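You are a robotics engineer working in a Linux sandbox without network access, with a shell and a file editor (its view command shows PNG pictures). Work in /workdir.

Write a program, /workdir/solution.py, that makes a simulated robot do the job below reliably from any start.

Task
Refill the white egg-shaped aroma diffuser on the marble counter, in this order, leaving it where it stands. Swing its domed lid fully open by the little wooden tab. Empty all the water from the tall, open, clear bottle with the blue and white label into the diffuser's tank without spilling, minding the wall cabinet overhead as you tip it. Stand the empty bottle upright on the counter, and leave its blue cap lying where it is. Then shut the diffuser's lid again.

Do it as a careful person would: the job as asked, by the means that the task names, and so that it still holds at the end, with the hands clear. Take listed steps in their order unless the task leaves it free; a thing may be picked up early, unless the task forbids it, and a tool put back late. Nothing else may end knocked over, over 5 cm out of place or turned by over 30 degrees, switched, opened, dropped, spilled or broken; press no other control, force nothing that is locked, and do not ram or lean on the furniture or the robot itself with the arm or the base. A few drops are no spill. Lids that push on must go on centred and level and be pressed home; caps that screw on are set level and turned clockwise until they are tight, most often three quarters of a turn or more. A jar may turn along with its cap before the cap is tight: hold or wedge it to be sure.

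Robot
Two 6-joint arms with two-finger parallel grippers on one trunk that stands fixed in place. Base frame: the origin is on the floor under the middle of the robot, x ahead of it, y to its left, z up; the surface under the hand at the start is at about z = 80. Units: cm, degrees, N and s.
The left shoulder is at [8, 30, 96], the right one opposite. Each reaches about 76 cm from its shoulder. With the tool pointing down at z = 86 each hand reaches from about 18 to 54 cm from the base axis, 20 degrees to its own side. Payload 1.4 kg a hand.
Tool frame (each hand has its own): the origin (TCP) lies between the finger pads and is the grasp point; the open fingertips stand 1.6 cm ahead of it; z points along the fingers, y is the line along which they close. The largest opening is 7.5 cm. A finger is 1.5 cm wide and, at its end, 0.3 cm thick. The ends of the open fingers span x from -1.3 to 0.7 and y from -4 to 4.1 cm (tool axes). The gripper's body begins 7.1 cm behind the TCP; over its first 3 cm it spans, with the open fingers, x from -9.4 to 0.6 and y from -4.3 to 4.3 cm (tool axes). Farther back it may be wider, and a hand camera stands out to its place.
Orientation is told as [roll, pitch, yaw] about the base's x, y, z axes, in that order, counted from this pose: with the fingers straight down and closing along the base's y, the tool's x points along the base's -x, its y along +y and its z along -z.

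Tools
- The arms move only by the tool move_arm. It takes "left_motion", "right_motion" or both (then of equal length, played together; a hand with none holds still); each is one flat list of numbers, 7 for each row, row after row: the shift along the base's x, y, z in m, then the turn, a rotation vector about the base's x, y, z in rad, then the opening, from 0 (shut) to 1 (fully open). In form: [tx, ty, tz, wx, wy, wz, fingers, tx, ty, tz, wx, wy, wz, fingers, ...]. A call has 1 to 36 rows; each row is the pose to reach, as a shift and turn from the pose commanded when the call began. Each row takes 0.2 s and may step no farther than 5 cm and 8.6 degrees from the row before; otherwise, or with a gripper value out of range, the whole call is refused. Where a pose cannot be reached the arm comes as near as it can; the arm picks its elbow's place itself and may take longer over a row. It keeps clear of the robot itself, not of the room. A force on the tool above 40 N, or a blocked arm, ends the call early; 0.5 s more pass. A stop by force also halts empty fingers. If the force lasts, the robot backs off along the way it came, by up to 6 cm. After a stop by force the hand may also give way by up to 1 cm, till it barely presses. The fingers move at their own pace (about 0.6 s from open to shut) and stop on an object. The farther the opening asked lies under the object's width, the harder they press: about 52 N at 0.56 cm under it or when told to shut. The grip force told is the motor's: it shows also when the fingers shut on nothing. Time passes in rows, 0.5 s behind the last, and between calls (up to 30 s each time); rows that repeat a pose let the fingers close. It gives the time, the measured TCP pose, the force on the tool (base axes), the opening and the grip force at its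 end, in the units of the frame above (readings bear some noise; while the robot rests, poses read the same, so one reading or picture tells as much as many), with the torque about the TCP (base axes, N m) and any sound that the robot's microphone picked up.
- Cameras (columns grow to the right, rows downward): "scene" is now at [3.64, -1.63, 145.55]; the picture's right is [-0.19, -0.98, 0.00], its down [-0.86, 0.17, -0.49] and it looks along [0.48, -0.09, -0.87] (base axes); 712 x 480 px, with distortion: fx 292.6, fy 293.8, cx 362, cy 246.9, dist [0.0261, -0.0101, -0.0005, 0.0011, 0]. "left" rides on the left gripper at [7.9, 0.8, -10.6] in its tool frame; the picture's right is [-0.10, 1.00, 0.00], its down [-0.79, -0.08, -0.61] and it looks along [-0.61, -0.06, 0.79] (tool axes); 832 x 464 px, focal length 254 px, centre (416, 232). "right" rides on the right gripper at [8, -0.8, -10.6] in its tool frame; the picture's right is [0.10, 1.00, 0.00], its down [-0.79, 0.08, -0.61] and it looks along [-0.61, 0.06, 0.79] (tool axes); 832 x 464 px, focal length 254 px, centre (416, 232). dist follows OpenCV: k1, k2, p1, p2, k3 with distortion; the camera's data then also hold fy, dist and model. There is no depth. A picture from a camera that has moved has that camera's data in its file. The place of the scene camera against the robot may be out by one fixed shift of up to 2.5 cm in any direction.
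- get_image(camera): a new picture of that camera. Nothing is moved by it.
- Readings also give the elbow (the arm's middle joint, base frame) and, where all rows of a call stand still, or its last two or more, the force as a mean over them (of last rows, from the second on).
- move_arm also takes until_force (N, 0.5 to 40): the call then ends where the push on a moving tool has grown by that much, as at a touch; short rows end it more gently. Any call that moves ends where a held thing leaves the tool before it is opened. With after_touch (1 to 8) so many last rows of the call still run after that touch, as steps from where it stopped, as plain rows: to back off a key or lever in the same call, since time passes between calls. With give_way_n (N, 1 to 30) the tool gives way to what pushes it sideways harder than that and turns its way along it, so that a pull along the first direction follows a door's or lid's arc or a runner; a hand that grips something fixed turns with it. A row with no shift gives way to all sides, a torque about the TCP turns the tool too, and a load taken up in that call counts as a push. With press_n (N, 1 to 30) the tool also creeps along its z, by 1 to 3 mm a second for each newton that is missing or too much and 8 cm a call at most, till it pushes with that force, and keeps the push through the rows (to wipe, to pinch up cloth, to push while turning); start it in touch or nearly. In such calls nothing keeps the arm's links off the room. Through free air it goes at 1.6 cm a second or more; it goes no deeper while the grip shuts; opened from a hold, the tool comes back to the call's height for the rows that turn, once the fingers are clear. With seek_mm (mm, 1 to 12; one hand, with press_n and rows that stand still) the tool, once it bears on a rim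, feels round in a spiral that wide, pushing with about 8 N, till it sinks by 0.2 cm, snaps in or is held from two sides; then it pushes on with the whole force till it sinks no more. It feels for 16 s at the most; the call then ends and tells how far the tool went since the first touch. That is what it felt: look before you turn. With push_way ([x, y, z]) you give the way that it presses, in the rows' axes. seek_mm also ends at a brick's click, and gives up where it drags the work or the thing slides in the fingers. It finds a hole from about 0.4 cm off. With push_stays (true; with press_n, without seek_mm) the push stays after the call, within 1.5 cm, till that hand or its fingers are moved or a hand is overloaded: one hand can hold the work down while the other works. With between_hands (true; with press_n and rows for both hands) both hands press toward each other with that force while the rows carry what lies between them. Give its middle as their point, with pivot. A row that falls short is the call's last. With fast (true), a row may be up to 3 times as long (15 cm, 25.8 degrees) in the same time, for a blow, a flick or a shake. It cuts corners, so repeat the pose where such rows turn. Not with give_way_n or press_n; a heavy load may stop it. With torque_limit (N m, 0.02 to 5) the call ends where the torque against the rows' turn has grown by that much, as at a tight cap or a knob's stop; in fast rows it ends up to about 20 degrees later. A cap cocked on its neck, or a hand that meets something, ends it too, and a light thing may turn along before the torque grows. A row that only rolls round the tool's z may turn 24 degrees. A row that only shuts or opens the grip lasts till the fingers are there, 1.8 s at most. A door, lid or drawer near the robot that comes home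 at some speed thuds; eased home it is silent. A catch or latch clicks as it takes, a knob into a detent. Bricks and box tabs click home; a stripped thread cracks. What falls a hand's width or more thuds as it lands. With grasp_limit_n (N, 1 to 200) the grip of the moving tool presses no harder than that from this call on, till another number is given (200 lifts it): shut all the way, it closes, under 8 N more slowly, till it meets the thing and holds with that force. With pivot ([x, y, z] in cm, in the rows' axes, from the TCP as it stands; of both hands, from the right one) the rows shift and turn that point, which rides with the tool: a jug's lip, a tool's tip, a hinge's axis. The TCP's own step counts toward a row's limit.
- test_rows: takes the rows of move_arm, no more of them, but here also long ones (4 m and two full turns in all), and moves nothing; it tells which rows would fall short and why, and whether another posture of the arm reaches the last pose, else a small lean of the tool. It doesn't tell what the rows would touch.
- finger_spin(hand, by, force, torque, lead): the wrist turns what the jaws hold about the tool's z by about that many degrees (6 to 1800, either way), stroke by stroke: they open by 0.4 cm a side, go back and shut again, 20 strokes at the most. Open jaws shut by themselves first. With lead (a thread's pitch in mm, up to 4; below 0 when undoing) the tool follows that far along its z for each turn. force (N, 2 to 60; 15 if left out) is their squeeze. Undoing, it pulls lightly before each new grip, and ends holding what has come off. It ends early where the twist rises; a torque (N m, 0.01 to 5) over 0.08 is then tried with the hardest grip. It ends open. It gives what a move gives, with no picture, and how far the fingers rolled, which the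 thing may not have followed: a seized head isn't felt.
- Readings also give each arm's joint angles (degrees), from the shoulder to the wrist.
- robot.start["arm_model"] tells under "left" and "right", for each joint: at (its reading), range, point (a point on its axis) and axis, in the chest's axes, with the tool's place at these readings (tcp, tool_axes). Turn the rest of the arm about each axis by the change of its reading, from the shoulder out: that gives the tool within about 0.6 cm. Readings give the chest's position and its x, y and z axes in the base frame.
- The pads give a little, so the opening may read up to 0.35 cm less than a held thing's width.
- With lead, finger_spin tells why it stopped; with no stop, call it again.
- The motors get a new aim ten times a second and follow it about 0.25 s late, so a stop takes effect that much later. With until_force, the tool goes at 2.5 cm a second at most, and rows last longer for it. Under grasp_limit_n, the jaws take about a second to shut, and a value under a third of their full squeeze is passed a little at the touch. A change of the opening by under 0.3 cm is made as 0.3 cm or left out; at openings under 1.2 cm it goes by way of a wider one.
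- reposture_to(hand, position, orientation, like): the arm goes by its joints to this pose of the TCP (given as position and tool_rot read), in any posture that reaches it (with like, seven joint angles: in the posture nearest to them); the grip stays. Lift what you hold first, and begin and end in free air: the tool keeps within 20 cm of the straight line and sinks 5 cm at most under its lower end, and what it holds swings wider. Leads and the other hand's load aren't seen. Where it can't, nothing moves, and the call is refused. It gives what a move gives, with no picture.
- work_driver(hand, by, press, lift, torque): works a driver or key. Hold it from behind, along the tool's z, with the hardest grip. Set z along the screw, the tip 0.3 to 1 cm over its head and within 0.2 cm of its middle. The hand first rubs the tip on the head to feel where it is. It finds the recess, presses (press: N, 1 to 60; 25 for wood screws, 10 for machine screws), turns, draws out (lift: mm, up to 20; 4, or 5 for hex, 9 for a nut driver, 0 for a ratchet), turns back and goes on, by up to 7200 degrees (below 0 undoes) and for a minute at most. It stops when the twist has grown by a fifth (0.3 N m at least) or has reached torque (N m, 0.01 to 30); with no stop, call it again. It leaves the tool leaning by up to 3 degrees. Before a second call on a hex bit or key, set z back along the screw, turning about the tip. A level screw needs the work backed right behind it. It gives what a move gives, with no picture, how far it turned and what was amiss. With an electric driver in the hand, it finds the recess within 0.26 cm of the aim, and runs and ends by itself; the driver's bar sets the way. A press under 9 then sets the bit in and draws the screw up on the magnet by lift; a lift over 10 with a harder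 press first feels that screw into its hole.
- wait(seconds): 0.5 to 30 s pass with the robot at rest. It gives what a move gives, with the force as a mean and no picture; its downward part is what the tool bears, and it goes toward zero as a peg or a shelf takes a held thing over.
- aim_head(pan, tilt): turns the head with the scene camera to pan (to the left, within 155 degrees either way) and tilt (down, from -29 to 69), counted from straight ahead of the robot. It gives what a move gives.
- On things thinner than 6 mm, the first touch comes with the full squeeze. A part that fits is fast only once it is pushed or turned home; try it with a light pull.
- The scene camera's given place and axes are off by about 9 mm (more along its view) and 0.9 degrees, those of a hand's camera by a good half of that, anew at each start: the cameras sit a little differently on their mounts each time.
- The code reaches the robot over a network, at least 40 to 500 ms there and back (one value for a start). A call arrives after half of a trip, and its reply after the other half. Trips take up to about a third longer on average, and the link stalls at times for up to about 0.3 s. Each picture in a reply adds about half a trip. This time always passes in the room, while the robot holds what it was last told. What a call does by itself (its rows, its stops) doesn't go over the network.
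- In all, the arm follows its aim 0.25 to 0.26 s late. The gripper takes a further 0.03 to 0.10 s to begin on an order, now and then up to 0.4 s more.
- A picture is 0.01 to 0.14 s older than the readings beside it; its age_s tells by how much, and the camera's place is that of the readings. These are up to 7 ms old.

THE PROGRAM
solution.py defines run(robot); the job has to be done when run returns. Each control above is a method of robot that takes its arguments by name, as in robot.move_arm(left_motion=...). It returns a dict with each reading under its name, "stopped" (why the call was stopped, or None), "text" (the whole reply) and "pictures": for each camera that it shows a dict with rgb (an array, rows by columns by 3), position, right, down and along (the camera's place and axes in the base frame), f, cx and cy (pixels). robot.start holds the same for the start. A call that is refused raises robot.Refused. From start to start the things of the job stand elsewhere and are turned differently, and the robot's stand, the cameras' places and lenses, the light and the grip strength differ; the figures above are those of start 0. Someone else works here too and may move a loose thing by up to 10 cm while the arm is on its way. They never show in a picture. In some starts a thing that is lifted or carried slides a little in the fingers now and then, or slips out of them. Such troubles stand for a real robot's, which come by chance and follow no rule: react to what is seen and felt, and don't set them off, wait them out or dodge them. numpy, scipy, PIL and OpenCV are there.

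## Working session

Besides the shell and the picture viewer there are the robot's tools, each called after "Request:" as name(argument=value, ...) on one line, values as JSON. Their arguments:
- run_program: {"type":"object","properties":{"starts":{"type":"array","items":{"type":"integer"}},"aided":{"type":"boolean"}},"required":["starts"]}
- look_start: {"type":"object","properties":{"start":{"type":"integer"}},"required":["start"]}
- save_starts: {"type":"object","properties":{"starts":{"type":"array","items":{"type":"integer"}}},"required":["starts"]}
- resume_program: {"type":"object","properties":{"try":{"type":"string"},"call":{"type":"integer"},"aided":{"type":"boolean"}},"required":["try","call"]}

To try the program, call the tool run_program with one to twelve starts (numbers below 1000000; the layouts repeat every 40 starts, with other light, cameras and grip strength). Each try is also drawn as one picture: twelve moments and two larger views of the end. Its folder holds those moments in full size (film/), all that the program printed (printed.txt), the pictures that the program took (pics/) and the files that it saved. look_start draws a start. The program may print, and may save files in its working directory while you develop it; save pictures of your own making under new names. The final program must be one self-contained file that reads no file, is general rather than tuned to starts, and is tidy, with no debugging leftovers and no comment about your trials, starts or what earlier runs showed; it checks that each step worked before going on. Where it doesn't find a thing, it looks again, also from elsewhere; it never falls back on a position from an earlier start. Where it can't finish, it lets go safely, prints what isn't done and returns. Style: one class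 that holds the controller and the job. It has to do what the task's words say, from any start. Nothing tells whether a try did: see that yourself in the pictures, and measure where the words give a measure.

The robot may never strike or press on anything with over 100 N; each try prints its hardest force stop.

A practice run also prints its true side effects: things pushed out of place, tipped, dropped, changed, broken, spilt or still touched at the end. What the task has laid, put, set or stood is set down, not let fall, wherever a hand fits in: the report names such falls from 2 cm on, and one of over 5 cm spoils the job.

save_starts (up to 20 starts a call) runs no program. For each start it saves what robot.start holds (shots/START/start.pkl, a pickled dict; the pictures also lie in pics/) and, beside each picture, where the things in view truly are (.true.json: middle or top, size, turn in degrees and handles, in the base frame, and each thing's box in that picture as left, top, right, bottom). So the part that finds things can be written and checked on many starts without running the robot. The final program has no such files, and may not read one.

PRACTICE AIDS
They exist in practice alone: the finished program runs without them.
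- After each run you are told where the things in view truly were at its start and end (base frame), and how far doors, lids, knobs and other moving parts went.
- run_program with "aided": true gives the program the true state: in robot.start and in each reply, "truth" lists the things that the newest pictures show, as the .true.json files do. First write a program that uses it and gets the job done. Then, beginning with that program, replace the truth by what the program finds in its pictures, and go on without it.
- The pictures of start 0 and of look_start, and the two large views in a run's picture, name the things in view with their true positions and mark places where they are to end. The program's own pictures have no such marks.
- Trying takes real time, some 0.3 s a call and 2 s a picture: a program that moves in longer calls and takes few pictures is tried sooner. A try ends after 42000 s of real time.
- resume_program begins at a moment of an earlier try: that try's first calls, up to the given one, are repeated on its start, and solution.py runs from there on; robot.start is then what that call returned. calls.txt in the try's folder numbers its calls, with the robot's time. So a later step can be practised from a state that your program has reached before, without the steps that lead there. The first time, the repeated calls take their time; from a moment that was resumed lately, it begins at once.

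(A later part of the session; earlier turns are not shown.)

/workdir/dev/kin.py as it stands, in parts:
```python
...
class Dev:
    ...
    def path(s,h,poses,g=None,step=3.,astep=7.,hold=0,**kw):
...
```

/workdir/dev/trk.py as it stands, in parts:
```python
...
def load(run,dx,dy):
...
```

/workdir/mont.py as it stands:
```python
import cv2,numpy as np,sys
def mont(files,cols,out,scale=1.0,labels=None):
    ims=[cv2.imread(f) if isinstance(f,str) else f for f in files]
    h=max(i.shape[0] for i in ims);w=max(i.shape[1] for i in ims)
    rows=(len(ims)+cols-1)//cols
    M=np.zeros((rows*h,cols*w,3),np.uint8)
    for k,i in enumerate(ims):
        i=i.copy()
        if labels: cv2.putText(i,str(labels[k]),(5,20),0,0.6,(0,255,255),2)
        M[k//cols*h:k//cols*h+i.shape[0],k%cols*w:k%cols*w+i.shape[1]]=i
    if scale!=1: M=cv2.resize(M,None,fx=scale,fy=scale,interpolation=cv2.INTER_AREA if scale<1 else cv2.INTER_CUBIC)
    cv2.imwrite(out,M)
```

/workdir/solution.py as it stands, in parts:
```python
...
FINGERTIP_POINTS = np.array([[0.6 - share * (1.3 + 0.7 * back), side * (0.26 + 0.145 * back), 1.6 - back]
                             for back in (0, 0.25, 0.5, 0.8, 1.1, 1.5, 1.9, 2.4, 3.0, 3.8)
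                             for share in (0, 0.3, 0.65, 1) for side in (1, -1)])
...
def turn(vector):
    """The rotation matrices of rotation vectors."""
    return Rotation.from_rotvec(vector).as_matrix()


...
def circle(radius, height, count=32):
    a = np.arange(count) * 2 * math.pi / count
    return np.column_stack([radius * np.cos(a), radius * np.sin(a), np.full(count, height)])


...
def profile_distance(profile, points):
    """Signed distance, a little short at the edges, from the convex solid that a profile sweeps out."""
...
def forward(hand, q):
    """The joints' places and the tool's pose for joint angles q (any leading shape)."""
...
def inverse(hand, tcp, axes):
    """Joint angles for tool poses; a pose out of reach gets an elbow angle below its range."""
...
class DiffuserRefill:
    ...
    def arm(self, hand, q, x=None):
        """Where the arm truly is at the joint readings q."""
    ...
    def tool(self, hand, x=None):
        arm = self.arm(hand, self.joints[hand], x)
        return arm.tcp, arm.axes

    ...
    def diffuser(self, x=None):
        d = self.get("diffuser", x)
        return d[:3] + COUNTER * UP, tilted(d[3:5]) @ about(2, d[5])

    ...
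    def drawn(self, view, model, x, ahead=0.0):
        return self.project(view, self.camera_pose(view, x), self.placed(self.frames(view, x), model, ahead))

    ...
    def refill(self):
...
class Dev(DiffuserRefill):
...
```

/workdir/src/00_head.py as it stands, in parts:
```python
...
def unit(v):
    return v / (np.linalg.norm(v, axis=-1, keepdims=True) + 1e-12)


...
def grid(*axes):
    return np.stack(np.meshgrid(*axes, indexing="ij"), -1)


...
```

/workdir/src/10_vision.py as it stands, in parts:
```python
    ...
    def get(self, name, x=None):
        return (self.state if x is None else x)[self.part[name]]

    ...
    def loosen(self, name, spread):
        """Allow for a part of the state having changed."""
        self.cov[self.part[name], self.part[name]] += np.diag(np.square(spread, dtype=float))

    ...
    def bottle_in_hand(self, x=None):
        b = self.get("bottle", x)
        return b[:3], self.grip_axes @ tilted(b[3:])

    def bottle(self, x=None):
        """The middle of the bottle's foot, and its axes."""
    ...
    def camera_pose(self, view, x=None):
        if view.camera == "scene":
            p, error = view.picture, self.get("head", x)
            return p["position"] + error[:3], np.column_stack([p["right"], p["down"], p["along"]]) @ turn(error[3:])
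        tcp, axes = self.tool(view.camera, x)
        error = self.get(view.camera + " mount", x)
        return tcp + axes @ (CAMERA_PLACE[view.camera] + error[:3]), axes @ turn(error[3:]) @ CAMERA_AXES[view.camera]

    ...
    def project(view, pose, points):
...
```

View /workdir/runs/010_start30/film.png

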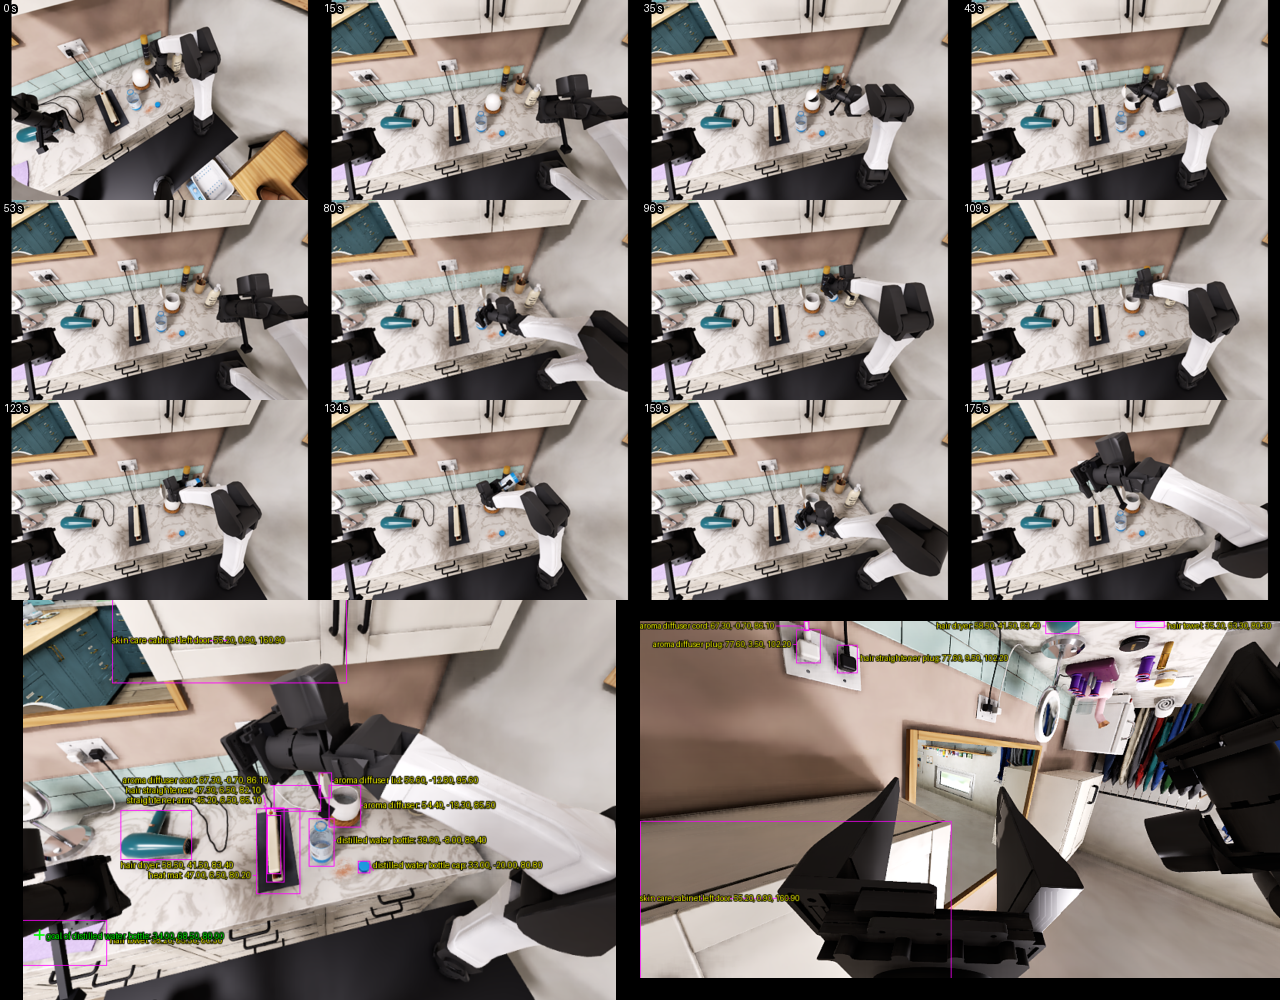

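```bash
cd /workdir && sed -i 's|return b\[:3\], self.grip_axes @ tilted(b\[3:\])|return b[:3].copy(), self.grip_axes @ tilted(b[3:])|' src/10_vision.py && python3 - <<'E'
import pickle,cv2
from mont import mont
d='runs/010_start30/pics/'
mont([d+f'{k:03d}_right.png' for k in (53,63,75,80,83,86,90,96)],2,'v/a.png',0.85,labels=[53,63,75,80,83,86,90,96])
L=pickle.load(open('runs/010_start30/log.pkl','rb'))
for i,(n,kw,r) in enumerate(L[:26]):
    T={t['name']:t for t in r.get('truth',[])}
    print(i,n,kw.get('camera',''),T.get('aroma diffuser',{}).get('centre'),T.get('aroma diffuser lid',{}).get('now'),r.get('right_position'),r.get('right_tool_rot'),r.get('right_contact_force'))
print([ (i,r['text'][-200:]) for i,(n,kw,r) in enumerate(L) if 'sound' in r['text'].lower() or 'hear' in r['text'].lower()])
print(L[97][2]['text'])
E
```

```text
0 start  [53.9, -19.8, 85.5] -0.0 [39.62, -29.95, 88.42] [-0.3, 0.2, 0.6] [0.0, 0.3, 1.1]
1 move_arm  [53.9, -19.8, 85.5] -0.0 [39.5, -29.9, 97.33] [-0.4, 0.5, 0.7] [-0.8, 0.0, -1.8]
2 move_arm  [53.9, -19.8, 85.5] -0.0 [26.1, -31.39, 104.19] [0.4, -35.3, -4.6] [2.2, 1.6, 2.9]
3 move_arm  [53.9, -19.8, 85.5] -0.0 [26.08, -31.35, 104.15] [0.6, -35.3, -4.7] [0.5, 0.1, 2.1]
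4 move_arm  [53.9, -19.8, 85.5] -0.0 [26.08, -31.35, 104.15] [0.6, -35.3, -4.7] [-0.5, 0.1, 1.8]
5 move_arm  [53.9, -19.8, 85.5] -0.0 [26.08, -31.35, 104.15] [0.6, -35.3, -4.7] [0.5, 0.4, 1.0]
6 move_arm  [53.9, -19.8, 85.5] -0.0 [26.08, -31.35, 104.15] [0.6, -35.3, -4.7] [0.2, 1.2, 1.1]
7 aim_head  [53.9, -19.8, 85.5] -0.0 [26.08, -31.35, 104.15] [0.6, -35.3, -4.7] [-0.2, -0.4, 1.4]
8 get_image scene [53.9, -19.8, 85.5] -0.0 None None None
9 get_image right [53.9, -19.8, 85.5] -0.0 None None None
10 get_image left [53.9, -19.8, 85.5] -0.0 None None None
11 move_arm  [53.9, -19.8, 85.5] -0.0 [26.08, -31.35, 104.15] [0.6, -35.3, -4.7] [0.6, 1.2, 0.9]
12 move_arm  [53.9, -19.8, 85.5] -0.0 [48.68, -28.01, 91.8] [88.6, -6.0, -50.6] [-2.1, 2.3, 4.5]
13 get_image right [53.9, -19.8, 85.5] -0.0 None None None
14 move_arm  [53.9, -19.8, 85.5] -0.0 [50.26, -26.45, 90.82] [89.0, -5.7, -51.5] [-3.4, 0.8, 2.0]
15 get_image right [53.9, -19.8, 85.5] -0.0 None None None
16 move_arm  [54.5, -19.4, 85.5] -0.0 [52.42, -25.14, 89.65] [89.3, -6.2, -51.9] [-4.4, 0.3, 4.5]
17 get_image right [54.5, -19.4, 85.5] -0.0 None None None
18 move_arm  [54.5, -19.4, 85.5] 15.2 [52.38, -24.7, 92.88] [88.5, -5.7, -52.6] [3.1, -1.1, -4.4]
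19 get_image scene [54.5, -19.4, 85.5] 15.2 None None None
20 move_arm  [54.5, -19.4, 85.5] 36.7 [52.86, -23.46, 96.45] [88.9, -5.8, -52.3] [-0.7, -0.7, -3.5]
21 get_image scene [54.5, -19.4, 85.5] 36.7 None None None
22 move_arm  [54.5, -19.4, 85.5] 54.3 [53.39, -21.36, 98.79] [89.1, -6.0, -52.4] [-1.8, -1.4, -3.0]
23 get_image scene [54.5, -19.4, 85.5] 54.3 None None None
24 move_arm  [54.5, -19.4, 85.5] 71.7 [54.35, -18.7, 100.36] [89.3, 3.5, -52.6] [-3.9, -0.9, 0.8]
25 get_image scene [54.5, -19.4, 85.5] 71.7 None None None
[]
taken
```

View /workdir/v/a.png

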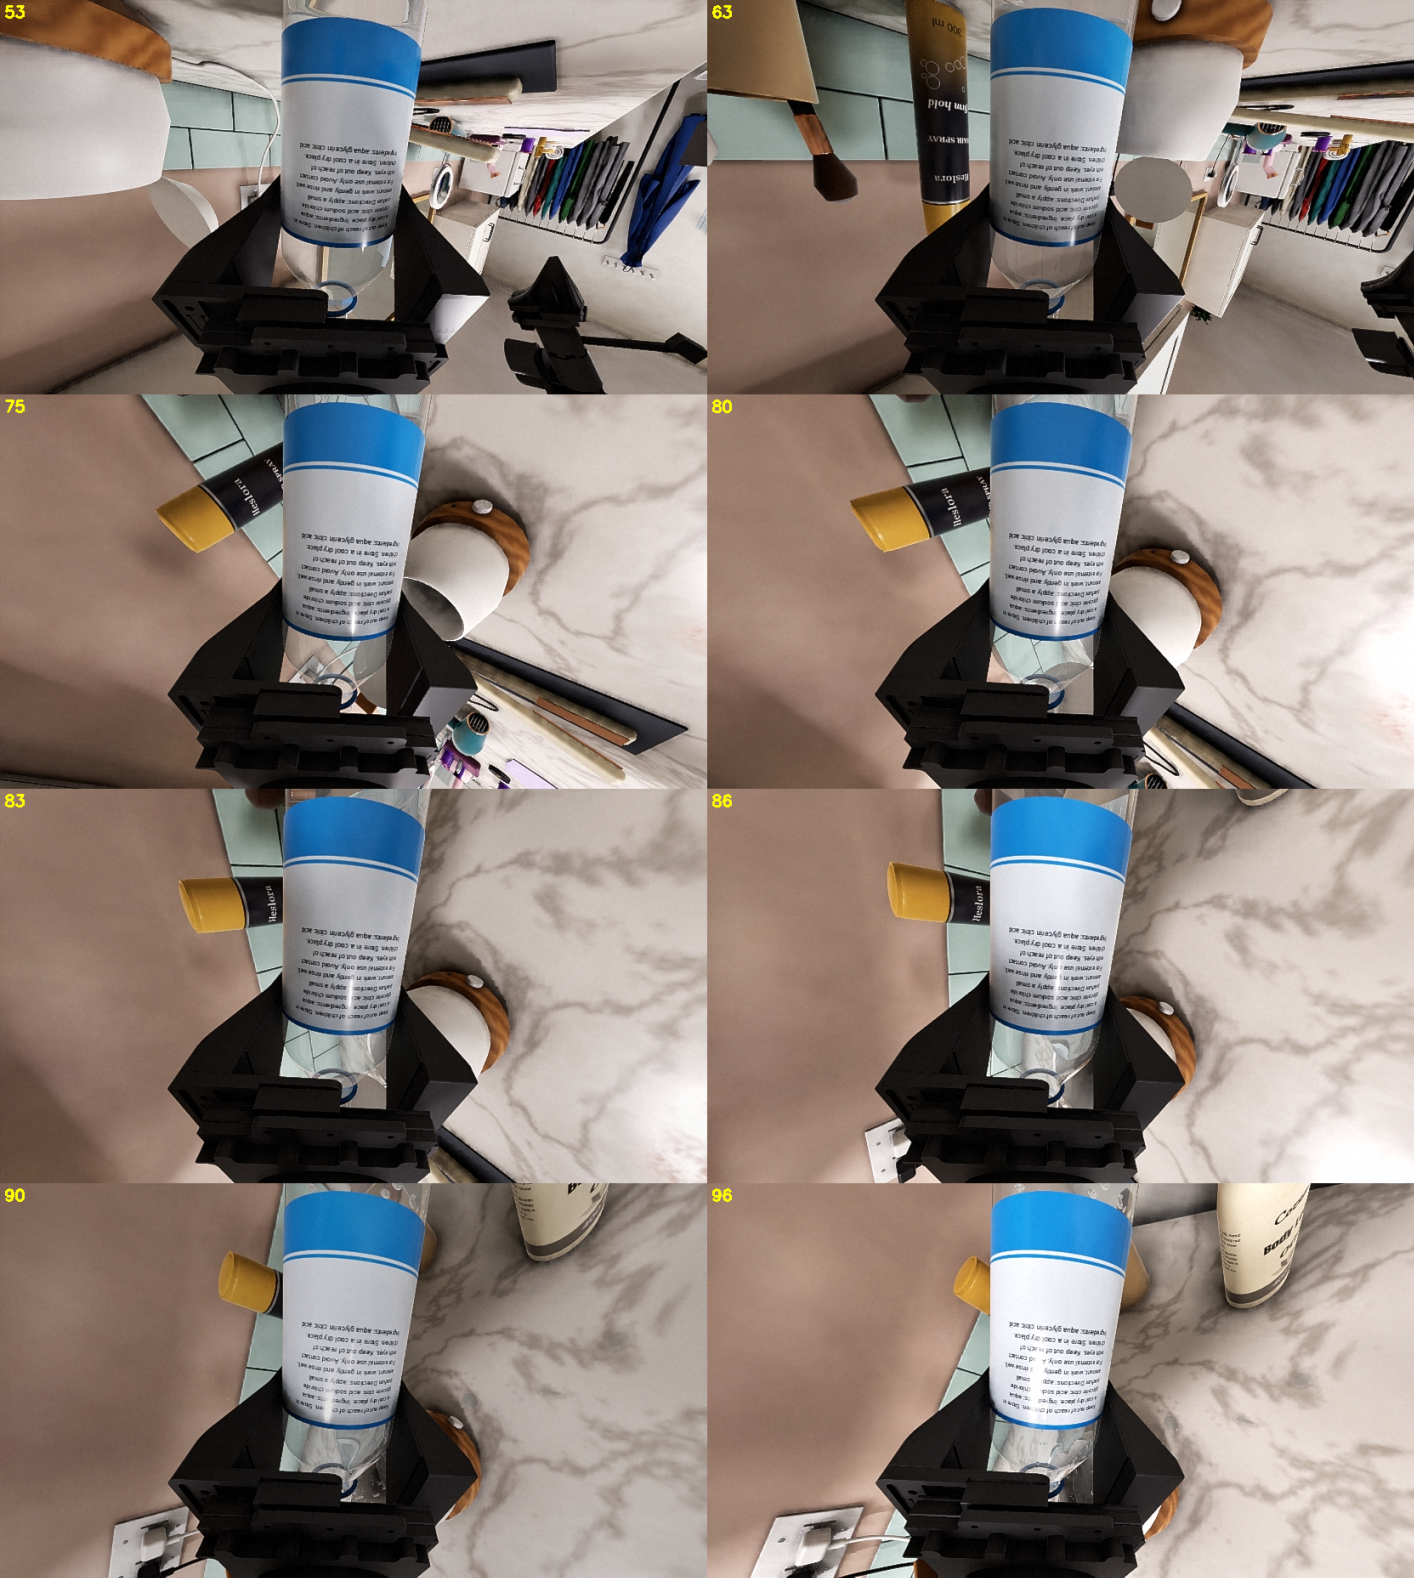

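```bash
cd /workdir && cat > dev/rep.py <<'E'
"replay a run's log through the solution.py that made it (or the present one)"
import sys,pickle,importlib.util,numpy as np,cv2
sys.path.insert(0,'/workdir'); from mont import mont
np.set_printoptions(precision=2,suppress=True,linewidth=170)
class End(Exception): pass
class Fake:
    Refused=type('Refused',(Exception,),{})
    def __init__(s,run,upto=1e9): s.L=pickle.load(open(f'/workdir/runs/{run}/log.pkl','rb')); s.start=s.L[0][2]; s.i=0; s.upto=upto; s.T={}; s.take(s.start); s.hook=None
    def take(s,rep):
        for t in rep.get('truth',[]): s.T[t['name']]=t
    def save(s): pass
    def __getattr__(s,n):
        def g(**kw):
            if s.hook: s.hook(s.i,n,kw)
            s.i+=1
            if s.i>=min(len(s.L),s.upto+1): raise End
            m,k,r=s.L[s.i]
            if m!=n: print('DIVERGED at',s.i,m,n); raise End
            s.take(r); return r
        return g
def load(path='/workdir/solution.py'):
    sp=importlib.util.spec_from_file_location('sol',path); m=importlib.util.module_from_spec(sp); sp.loader.exec_module(m); return m
def overlay(j,v,r,sc=1):
    im=cv2.resize(np.ascontiguousarray(v.picture['rgb'][...,::-1]),None,fx=sc,fy=sc,interpolation=cv2.INTER_CUBIC)
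    for u,g in zip(j.drawn(v,r.model,r.state),r.good): cv2.circle(im,tuple(((u+.5)*sc-.5).round().astype(int).tolist()),1,(0,255,0) if g else (0,0,255),-1)
    return im
E
cat > dev/r1.py <<'E'
from rep import *
S=load(); rb=Fake('010_start30',19); j=S.Dev(rb); ims=[]
fit=j.fit
def f(v,*a):
    r=fit(v,*a); print(rb.i,v.camera,r.ok,{k:round(x,2) for k,x in r.share.items()},j.get('diffuser'))
    if rb.i>=13: ims.append(overlay(j,v,r))
    return r
j.fit=f
def hook(i,n,kw):
    if i>=12:
        t,R=j.tool('right'); o,A=j.diffuser(); P=(S.FINGERTIP_POINTS@R.T+t-o)@A
        print(' after',i,'tip',(t+R@S.FINGERTIP-o)@A,'gap body %.2f'%S.profile_distance(S.BODY_PROFILE,P).min(), 'lag',(j.command['right']-j.joints['right'])/S.DEG)
    if n=='move_arm' and i>=13:
        M=np.array(kw['right_motion']).reshape(-1,7); c=S.forward('right',j.command['right'])
        for m in M:
            q=S.inverse('right',c.tcp+100*m[:3],S.turn(m[3:6])@c.axes); a=j.arm('right',q); o,A=j.diffuser(); print('      cmd tip',(a.tcp+a.axes@S.FINGERTIP-o)@A)
rb.hook=hook
try: j.refill()
except End: pass
mont(ims,2,'v/a.png',0.9)
E
python3 dev/r1.py
```

```text
0 scene True {'diffuser': 0.0, 'bottle': np.float64(0.71), 'tab': 0.0, 'foot': 0.0, 'dome': 0.0, 'band': np.float64(0.89), 'ring': np.float64(1.0), 'tiles': 0.0, 'fingers': 0.0} [0. 0. 0. 0. 0. 0.]
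0 scene True {'diffuser': np.float64(1.0), 'bottle': 0.0, 'tab': np.float64(1.0), 'foot': np.float64(1.0), 'dome': np.float64(0.33), 'band': 0.0, 'ring': 0.0, 'tiles': 0.0, 'fingers': 0.0} [ 55.22 -20.72  -0.     0.01  -0.01  -1.87]
8 scene True {'diffuser': 0.0, 'bottle': np.float64(0.64), 'tab': 0.0, 'foot': 0.0, 'dome': 0.0, 'band': np.float64(0.89), 'ring': np.float64(1.0), 'tiles': 0.0, 'fingers': 0.0} [ 55.41 -20.87   0.     0.01  -0.01  -1.87]
8 scene True {'diffuser': np.float64(0.97), 'bottle': 0.0, 'tab': np.float64(0.89), 'foot': np.float64(1.0), 'dome': np.float64(0.5), 'band': 0.0, 'ring': 0.0, 'tiles': 0.0, 'fingers': 0.0} [ 55.44 -20.54   0.     0.    -0.    -1.84]
8 scene True {'diffuser': np.float64(1.0), 'bottle': np.float64(0.64), 'tab': np.float64(1.0), 'foot': np.float64(1.0), 'dome': np.float64(1.0), 'band': np.float64(0.89), 'ring': np.float64(1.0), 'tiles': np.float64(0.94), 'fingers': 0.0} [ 55.22 -20.56   0.     0.01  -0.01  -1.84]
9 right True {'diffuser': np.float64(0.84), 'bottle': np.float64(0.95), 'tab': np.float64(1.0), 'foot': np.float64(0.5), 'dome': np.float64(0.91), 'band': np.float64(0.98), 'ring': np.float64(0.96), 'tiles': np.float64(1.0), 'fingers': np.float64(0.75)} [ 55.08 -20.42  -0.02   0.    -0.01  -1.87]
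10 left True {'diffuser': np.float64(0.7), 'bottle': np.float64(0.91), 'tab': 0.0, 'foot': np.float64(0.28), 'dome': np.float64(1.0), 'band': np.float64(0.92), 'ring': np.float64(0.79), 'tiles': np.float64(1.0), 'fingers': np.float64(0.96)} [ 54.69 -20.18   0.03   0.    -0.01  -1.88]
survey r 0 lid -0 est 0 [53.9, -19.8, 85.5] 0 est [ 54.7 -20.2] 
 after 12 tip [ 8.39 -3.2  12.82] gap body 4.48 lag [-0.23  0.72 -0.32 -0.89 -0.06  0.36]
13 right True {'diffuser': np.float64(0.66), 'bottle': 0.0, 'tab': np.float64(0.87), 'foot': np.float64(0.17), 'dome': np.float64(0.82), 'band': 0.0, 'ring': 0.0, 'tiles': 0.0, 'fingers': np.float64(0.88)} [ 54.71 -19.93   0.04  -0.    -0.02  -1.88]
 after 13 tip [ 8.97 -2.83 12.82] gap body 4.88 lag [-0.23  0.72 -0.32 -0.89 -0.06  0.36]
      cmd tip [ 8.86 -2.96 12.47]
      cmd tip [ 8.59 -3.23 12.27]
      cmd tip [ 8.19 -3.46 12.31]
      cmd tip [ 7.76 -2.52 12.31]
      cmd tip [ 7.31 -2.08 11.87]
      cmd tip [ 7.02 -1.78 11.65]
      cmd tip [ 6.87 -1.63 11.54]
 after 14 tip [ 7.01 -1.8  11.84] gap body 2.52 lag [ 0.23  0.68 -0.53  0.15  0.23  0.13]
15 right True {'diffuser': np.float64(0.67), 'bottle': 0.0, 'tab': np.float64(0.87), 'foot': np.float64(0.23), 'dome': np.float64(0.77), 'band': 0.0, 'ring': 0.0, 'tiles': 0.0, 'fingers': np.float64(0.88)} [ 54.61 -19.89   0.05  -0.    -0.02  -1.88]
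 after 15 tip [ 7.09 -1.7  11.78] gap body 2.54 lag [ 0.23  0.68 -0.53  0.15  0.23  0.13]
      cmd tip [ 6.91 -1.78 11.73]
      cmd tip [ 6.86 -2.03 11.98]
      cmd tip [ 6.54 -1.31 11.29]
      cmd tip [ 6.06 -0.82 10.87]
      cmd tip [ 5.58 -0.33 10.51]
      cmd tip [ 5.27 -0.   10.28]
      cmd tip [ 5.1   0.16 10.16]
 after 16 tip [ 5.21 -0.04 10.6 ] gap body 0.14 lag [ 0.12  0.6  -0.76  1.02 -0.04 -0.5 ]
17 right True {'diffuser': np.float64(0.46), 'bottle': 0.0, 'tab': np.float64(0.22), 'foot': np.float64(0.11), 'dome': np.float64(0.06), 'band': 0.0, 'ring': 0.0, 'tiles': 0.0, 'fingers': np.float64(0.88)} [ 54.49 -19.71   0.09  -0.    -0.02  -1.87]
 after 17 tip [ 5.44 -0.02 10.35] gap body 0.31 lag [ 0.12  0.6  -0.76  1.02 -0.04 -0.5 ]
      cmd tip [ 5.27  0.14 10.47]
      cmd tip [ 5.2   0.1  11.04]
      cmd tip [ 5.11 -0.18 11.26]
      cmd tip [ 4.96 -0.19 12.01]
      cmd tip [ 5.03 -0.19 12.78]
      cmd tip [ 4.9  -0.2  13.54]
      cmd tip [ 4.78 -0.21 14.04]
      cmd tip [ 4.72 -0.21 14.29]
 after 18 tip [ 4.98 -0.1  13.58] gap body 2.09 lag [ 0.32 -1.14  0.07  0.4  -0.08  0.02]
swing r 18 lid 15 est -0 [54.5, -19.4, 85.5] 0 est [ 54.5 -19.7] miss [-0.1 -0.1 -0.6]
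 after 19 tip [ 4.98 -0.1  13.58] gap body 2.09 lag [ 0.32 -1.14  0.07  0.4  -0.08  0.02]
      cmd tip [ 4.68 -0.15 14.49]
      cmd tip [ 4.64 -0.08 14.69]
      cmd tip [ 4.5   0.06 15.34]
      cmd tip [ 4.33  0.14 16.06]
      cmd tip [ 4.09  0.2  16.76]
      cmd tip [ 3.77  0.19 17.46]
      cmd tip [ 3.51  0.18 17.89]
      cmd tip [ 3.38  0.17 18.11]
```

View /workdir/v/a.png

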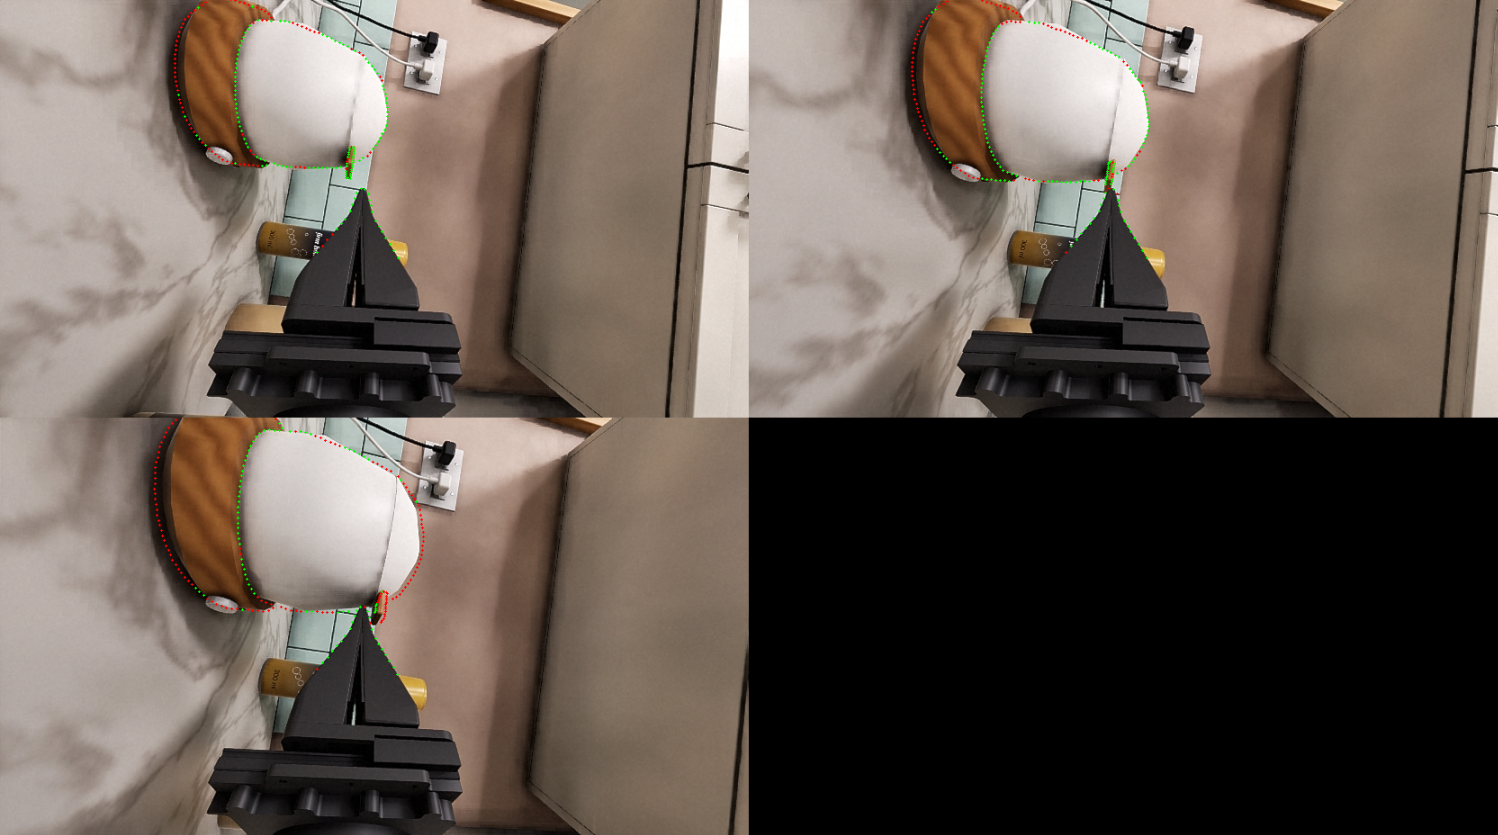

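```bash
cd /workdir && cat > dev/r1.py <<'E'
from rep import *
S=load(); rb=Fake('010_start30',17); j=S.Dev(rb); ims=[]
fit=j.fit
def f(v,*a):
    if rb.i==17: j.loosen('diffuser',[.6,.6,0,.02,.02,.05])
    r=fit(v,*a); 
    if rb.i>=15:
        ims.append(overlay(j,v,r,3)[200:800,700:1600]); t,R=j.tool('right'); o,A=j.diffuser(); P=(S.FINGERTIP_POINTS@R.T+t-o)@A
        print(rb.i,j.get('diffuser'),r.share['diffuser'],'tip',(t+R@S.FINGERTIP-o)@A,'gap body %.2f'%S.profile_distance(S.BODY_PROFILE,P).min(),j.get('right mount'),np.sqrt(np.diag(j.cov))[j.part['right mount']],j.width)
    return r
j.fit=f
try: j.refill()
except End: pass
mont(ims,2,'v/a.png',0.9)
for i in (15,17,19,21): print([t for t in rb.L[i][2]['truth'] if t['name'] in('aroma diffuser','aroma diffuser lid')])
E
python3 dev/r1.py
```

```text
survey r 0 lid -0 est 0 [53.9, -19.8, 85.5] 0 est [ 54.7 -20.2] 
15 [ 54.61 -19.89   0.05  -0.    -0.02  -1.88] 0.6744186046511628 tip [ 7.09 -1.7  11.78] gap body 2.54 [ 0.4   0.72  0.   -0.   -0.   -0.  ] [0.18 0.05 0.24 0.   0.   0.01] {'right': 0.0, 'left': 0.0}
17 [ 55.36 -19.5    0.05  -0.02  -0.04  -1.84] 0.6257668711656442 tip [ 5.83 -0.61 10.53] gap body 0.79 [ 0.45  0.72 -0.06 -0.   -0.   -0.  ] [0.18 0.05 0.24 0.   0.   0.01] {'right': 0.0, 'left': 0.0}
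[{'name': 'aroma diffuser lid', 'centre': [53.9, -19.9, 92.0], 'handles': [[52.0, -24.9, 91.5]], 'moves': 'turns', 'axis': [-0.94, 0.35, 0.0], 'pivot': [55.6, -15.3, 91.1], 'now': -0.0, 'shut_open': [0.0, 105.0]}, {'name': 'aroma diffuser', 'centre': [53.9, -19.8, 85.5], 'size': [12.4, 12.4, 11.0], 'yaw': -20.0, 'tilt': 0, 'foot_top_z': [80.0, 91.0]}]
[{'name': 'aroma diffuser lid', 'centre': [54.4, -19.5, 92.0], 'handles': [[52.9, -24.6, 91.5]], 'moves': 'turns', 'axis': [-0.95, 0.3, 0.0], 'pivot': [55.9, -14.8, 91.1], 'now': -0.0, 'shut_open': [0.0, 105.0]}, {'name': 'aroma diffuser', 'centre': [54.5, -19.4, 85.5], 'size': [12.4, 12.4, 11.0], 'yaw': -17.0, 'tilt': 0, 'foot_top_z': [80.0, 91.0]}]
[{'name': 'aroma diffuser lid', 'centre': [54.5, -19.1, 93.2], 'handles': [[53.0, -24.1, 94.2]], 'moves': 'turns', 'axis': [-0.95, 0.3, 0.0], 'pivot': [55.9, -14.8, 91.1], 'now': 15.2, 'shut_open': [0.0, 105.0]}, {'name': 'aroma diffuser', 'centre': [54.5, -19.4, 85.5], 'size': [12.4, 12.4, 11.0], 'yaw': -17.0, 'tilt': 0, 'foot_top_z': [80.0, 91.0]}]
[{'name': 'aroma diffuser lid', 'centre': [54.9, -18.1, 94.7], 'handles': [[53.5, -22.4, 97.5]], 'moves': 'turns', 'axis': [-0.95, 0.3, 0.0], 'pivot': [55.9, -14.8, 91.1], 'now': 36.7, 'shut_open': [0.0, 105.0]}, {'name': 'aroma diffuser', 'centre': [54.5, -19.4, 85.5], 'size': [12.4, 12.4, 11.0], 'yaw': -17.0, 'tilt': 0, 'foot_top_z': [80.0, 91.0]}]
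```

View /workdir/v/a.png

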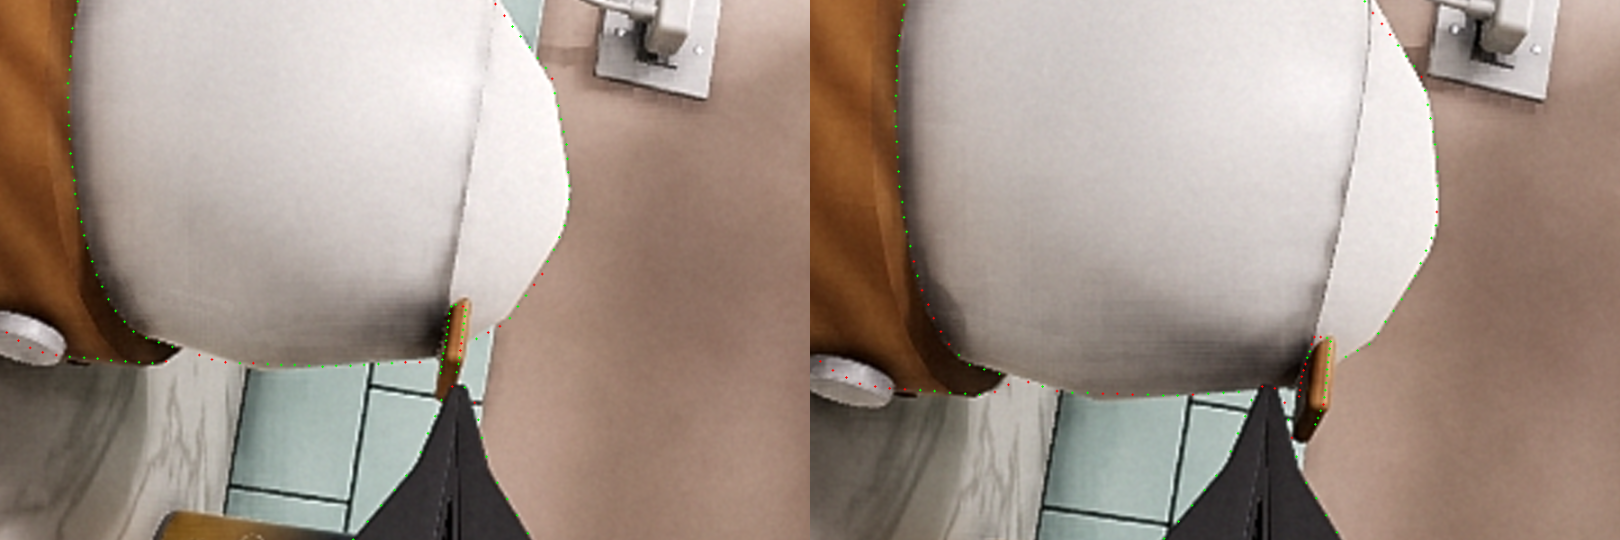

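```bash
cd /workdir && python3 - <<'E'
import cv2
from mont import mont
d='runs/010_start30/pics/'
ks=(69,72,75,80,83,86,90,96)
a=[cv2.imread(d+f'{k:03d}_right.png')[260:390,310:500] for k in ks]
b=[cv2.imread(d+f'{k:03d}_right.png')[0:130,320:510] for k in (45,50,53,63,75,83,96,111)]
mont([cv2.resize(x,None,fx=2.2,fy=2.2,interpolation=cv2.INTER_CUBIC) for x in a+b],4,'v/a.png',1,labels=[30,44,56,68,80,92,104,115,45,50,53,63,75,83,96,111])
mont([cv2.resize(cv2.imread(d+f'{k:03d}_scene.png')[170:340,310:480],None,fx=4,fy=4,interpolation=cv2.INTER_CUBIC) for k in (38,113)],2,'v/b.png')
E
```

```text
(no output)
```

View /workdir/v/a.png

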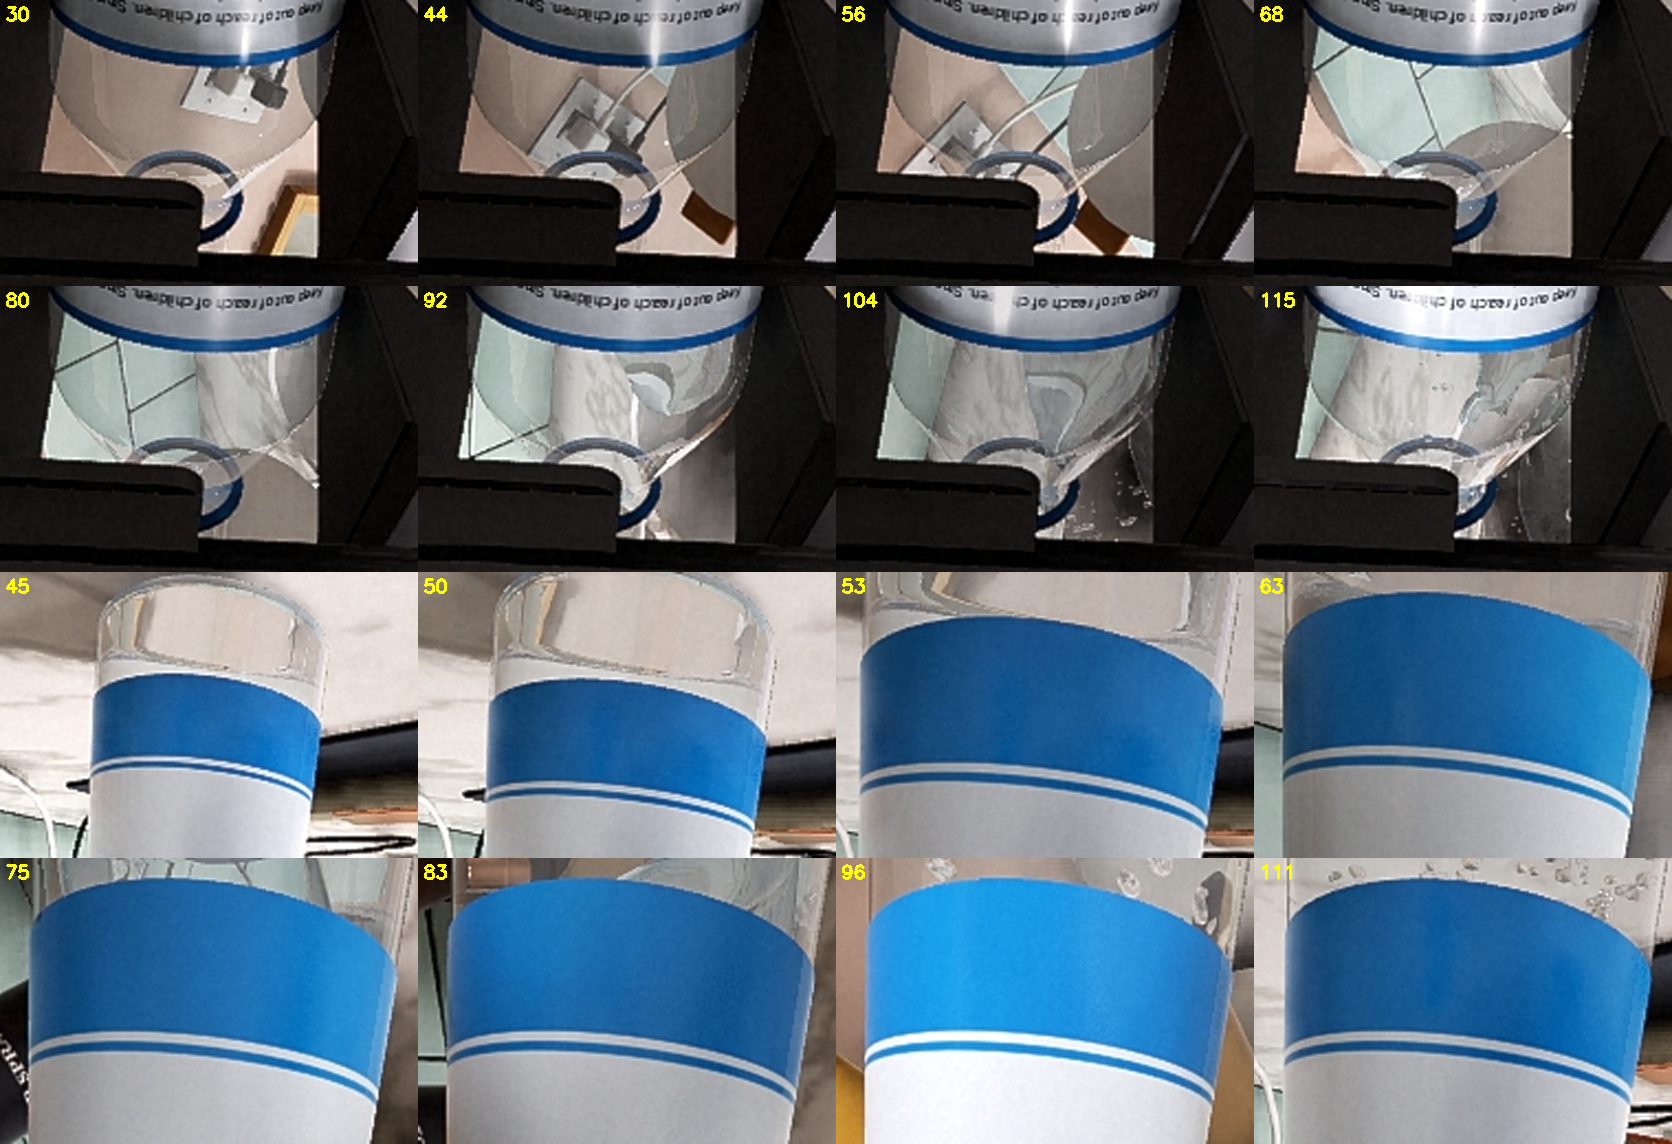

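View /workdir/v/b.png

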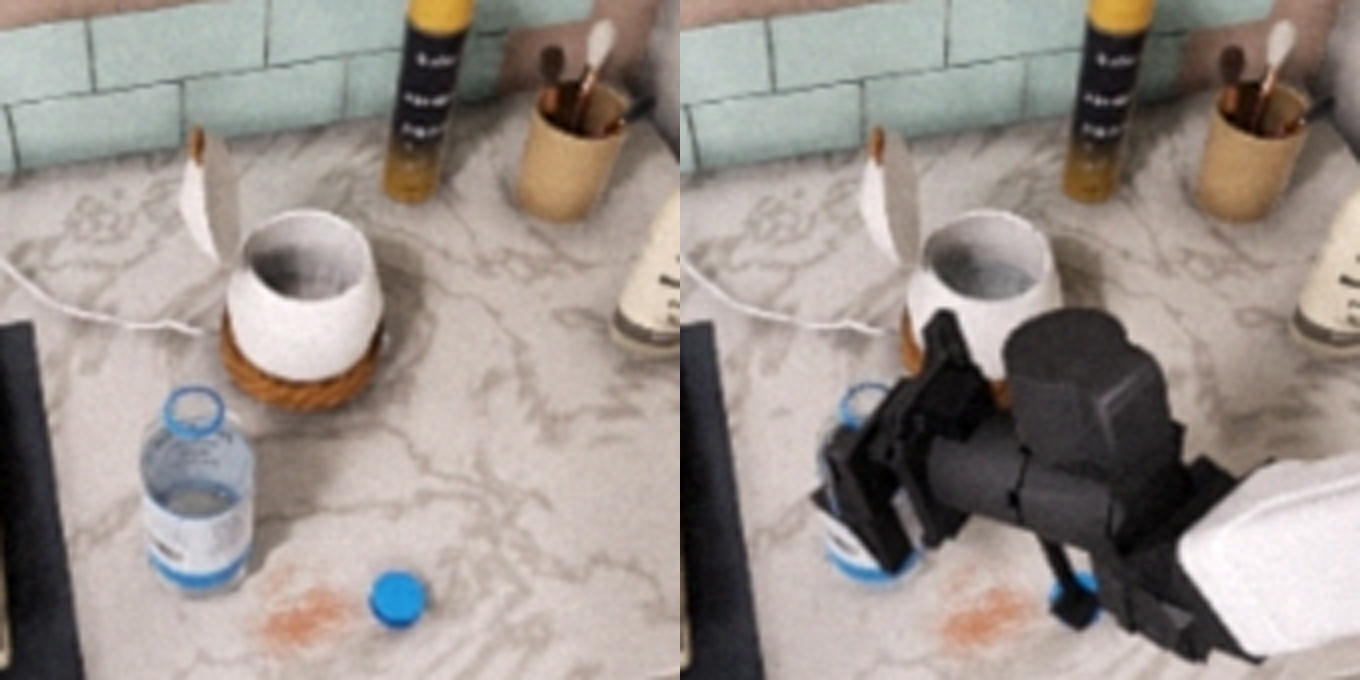

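```bash
cd /workdir && cat > dev/r2.py <<'E'
from rep import *
S=load(); rb=Fake('010_start30',50); j=S.Dev(rb); ims=[]
fit=j.fit
def f(v,*a):
    r=fit(v,*a)
    if rb.i in(9,10) or (rb.i>36 and v.camera=='right' and len(ims)<4):
        pose=j.camera_pose(v); o,A=j.bottle(); e=(pose[0]-o); side=S.unit(np.cross(S.UP,e)); print(rb.i,e)
        g=S.grid(np.arange(20,-1,-0.025),np.arange(-5,5,0.025)); P=o+g[...,:1]*S.UP+g[...,1:]*side
        u=j.project(v,pose,P).astype(np.float32); im=cv2.remap(np.ascontiguousarray(v.picture['rgb'][...,::-1]),u[...,0],u[...,1],cv2.INTER_CUBIC)
        for z in range(0,20): cv2.line(im,(0,int((20-z)*40)),(15,int((20-z)*40)),(0,255,255)); cv2.putText(im,str(z),(16,int((20-z)*40)+4),0,.4,(0,255,255))
        ims.append(im)
    return r
j.fit=f
try: j.refill()
except End: pass
mont(ims,4,'v/a.png',1)
E
python3 dev/r2.py | tail -8
```

```text
swung r 0 lid 105 est 103 [54.4, -19.3, 85.5] 0 est [ 54.4 -19.7] 
rest r 0 lid 105 est 103 [54.4, -19.3, 85.5] 0 est [ 54.5 -19.7] 
39 [-14.45 -13.35   8.22]
approach r 1.0 B [39.2, -8.2, 89.4] 0 est [39.9 -8.1 89.4] 0 w 7.51 miss [-0.   0.2  0.3] 
43 [-11.56 -11.31   6.85]
approach r 0.5 B [39.2, -8.2, 89.4] 0 est [39.9 -8.1 89.4] 0 w 7.51 miss [0.1 0.1 0.1] 
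approach r 0.0 B [39.2, -8.2, 89.4] 0 est [39.9 -8.1 89.4] 0 w 7.51 miss [ 0.1  0.1 -0.1] 
gripped r 0.0 B [39.2, -8.1, 89.4] 0 est [39.9 -8.1 89.4] 1 w 6.44  
```

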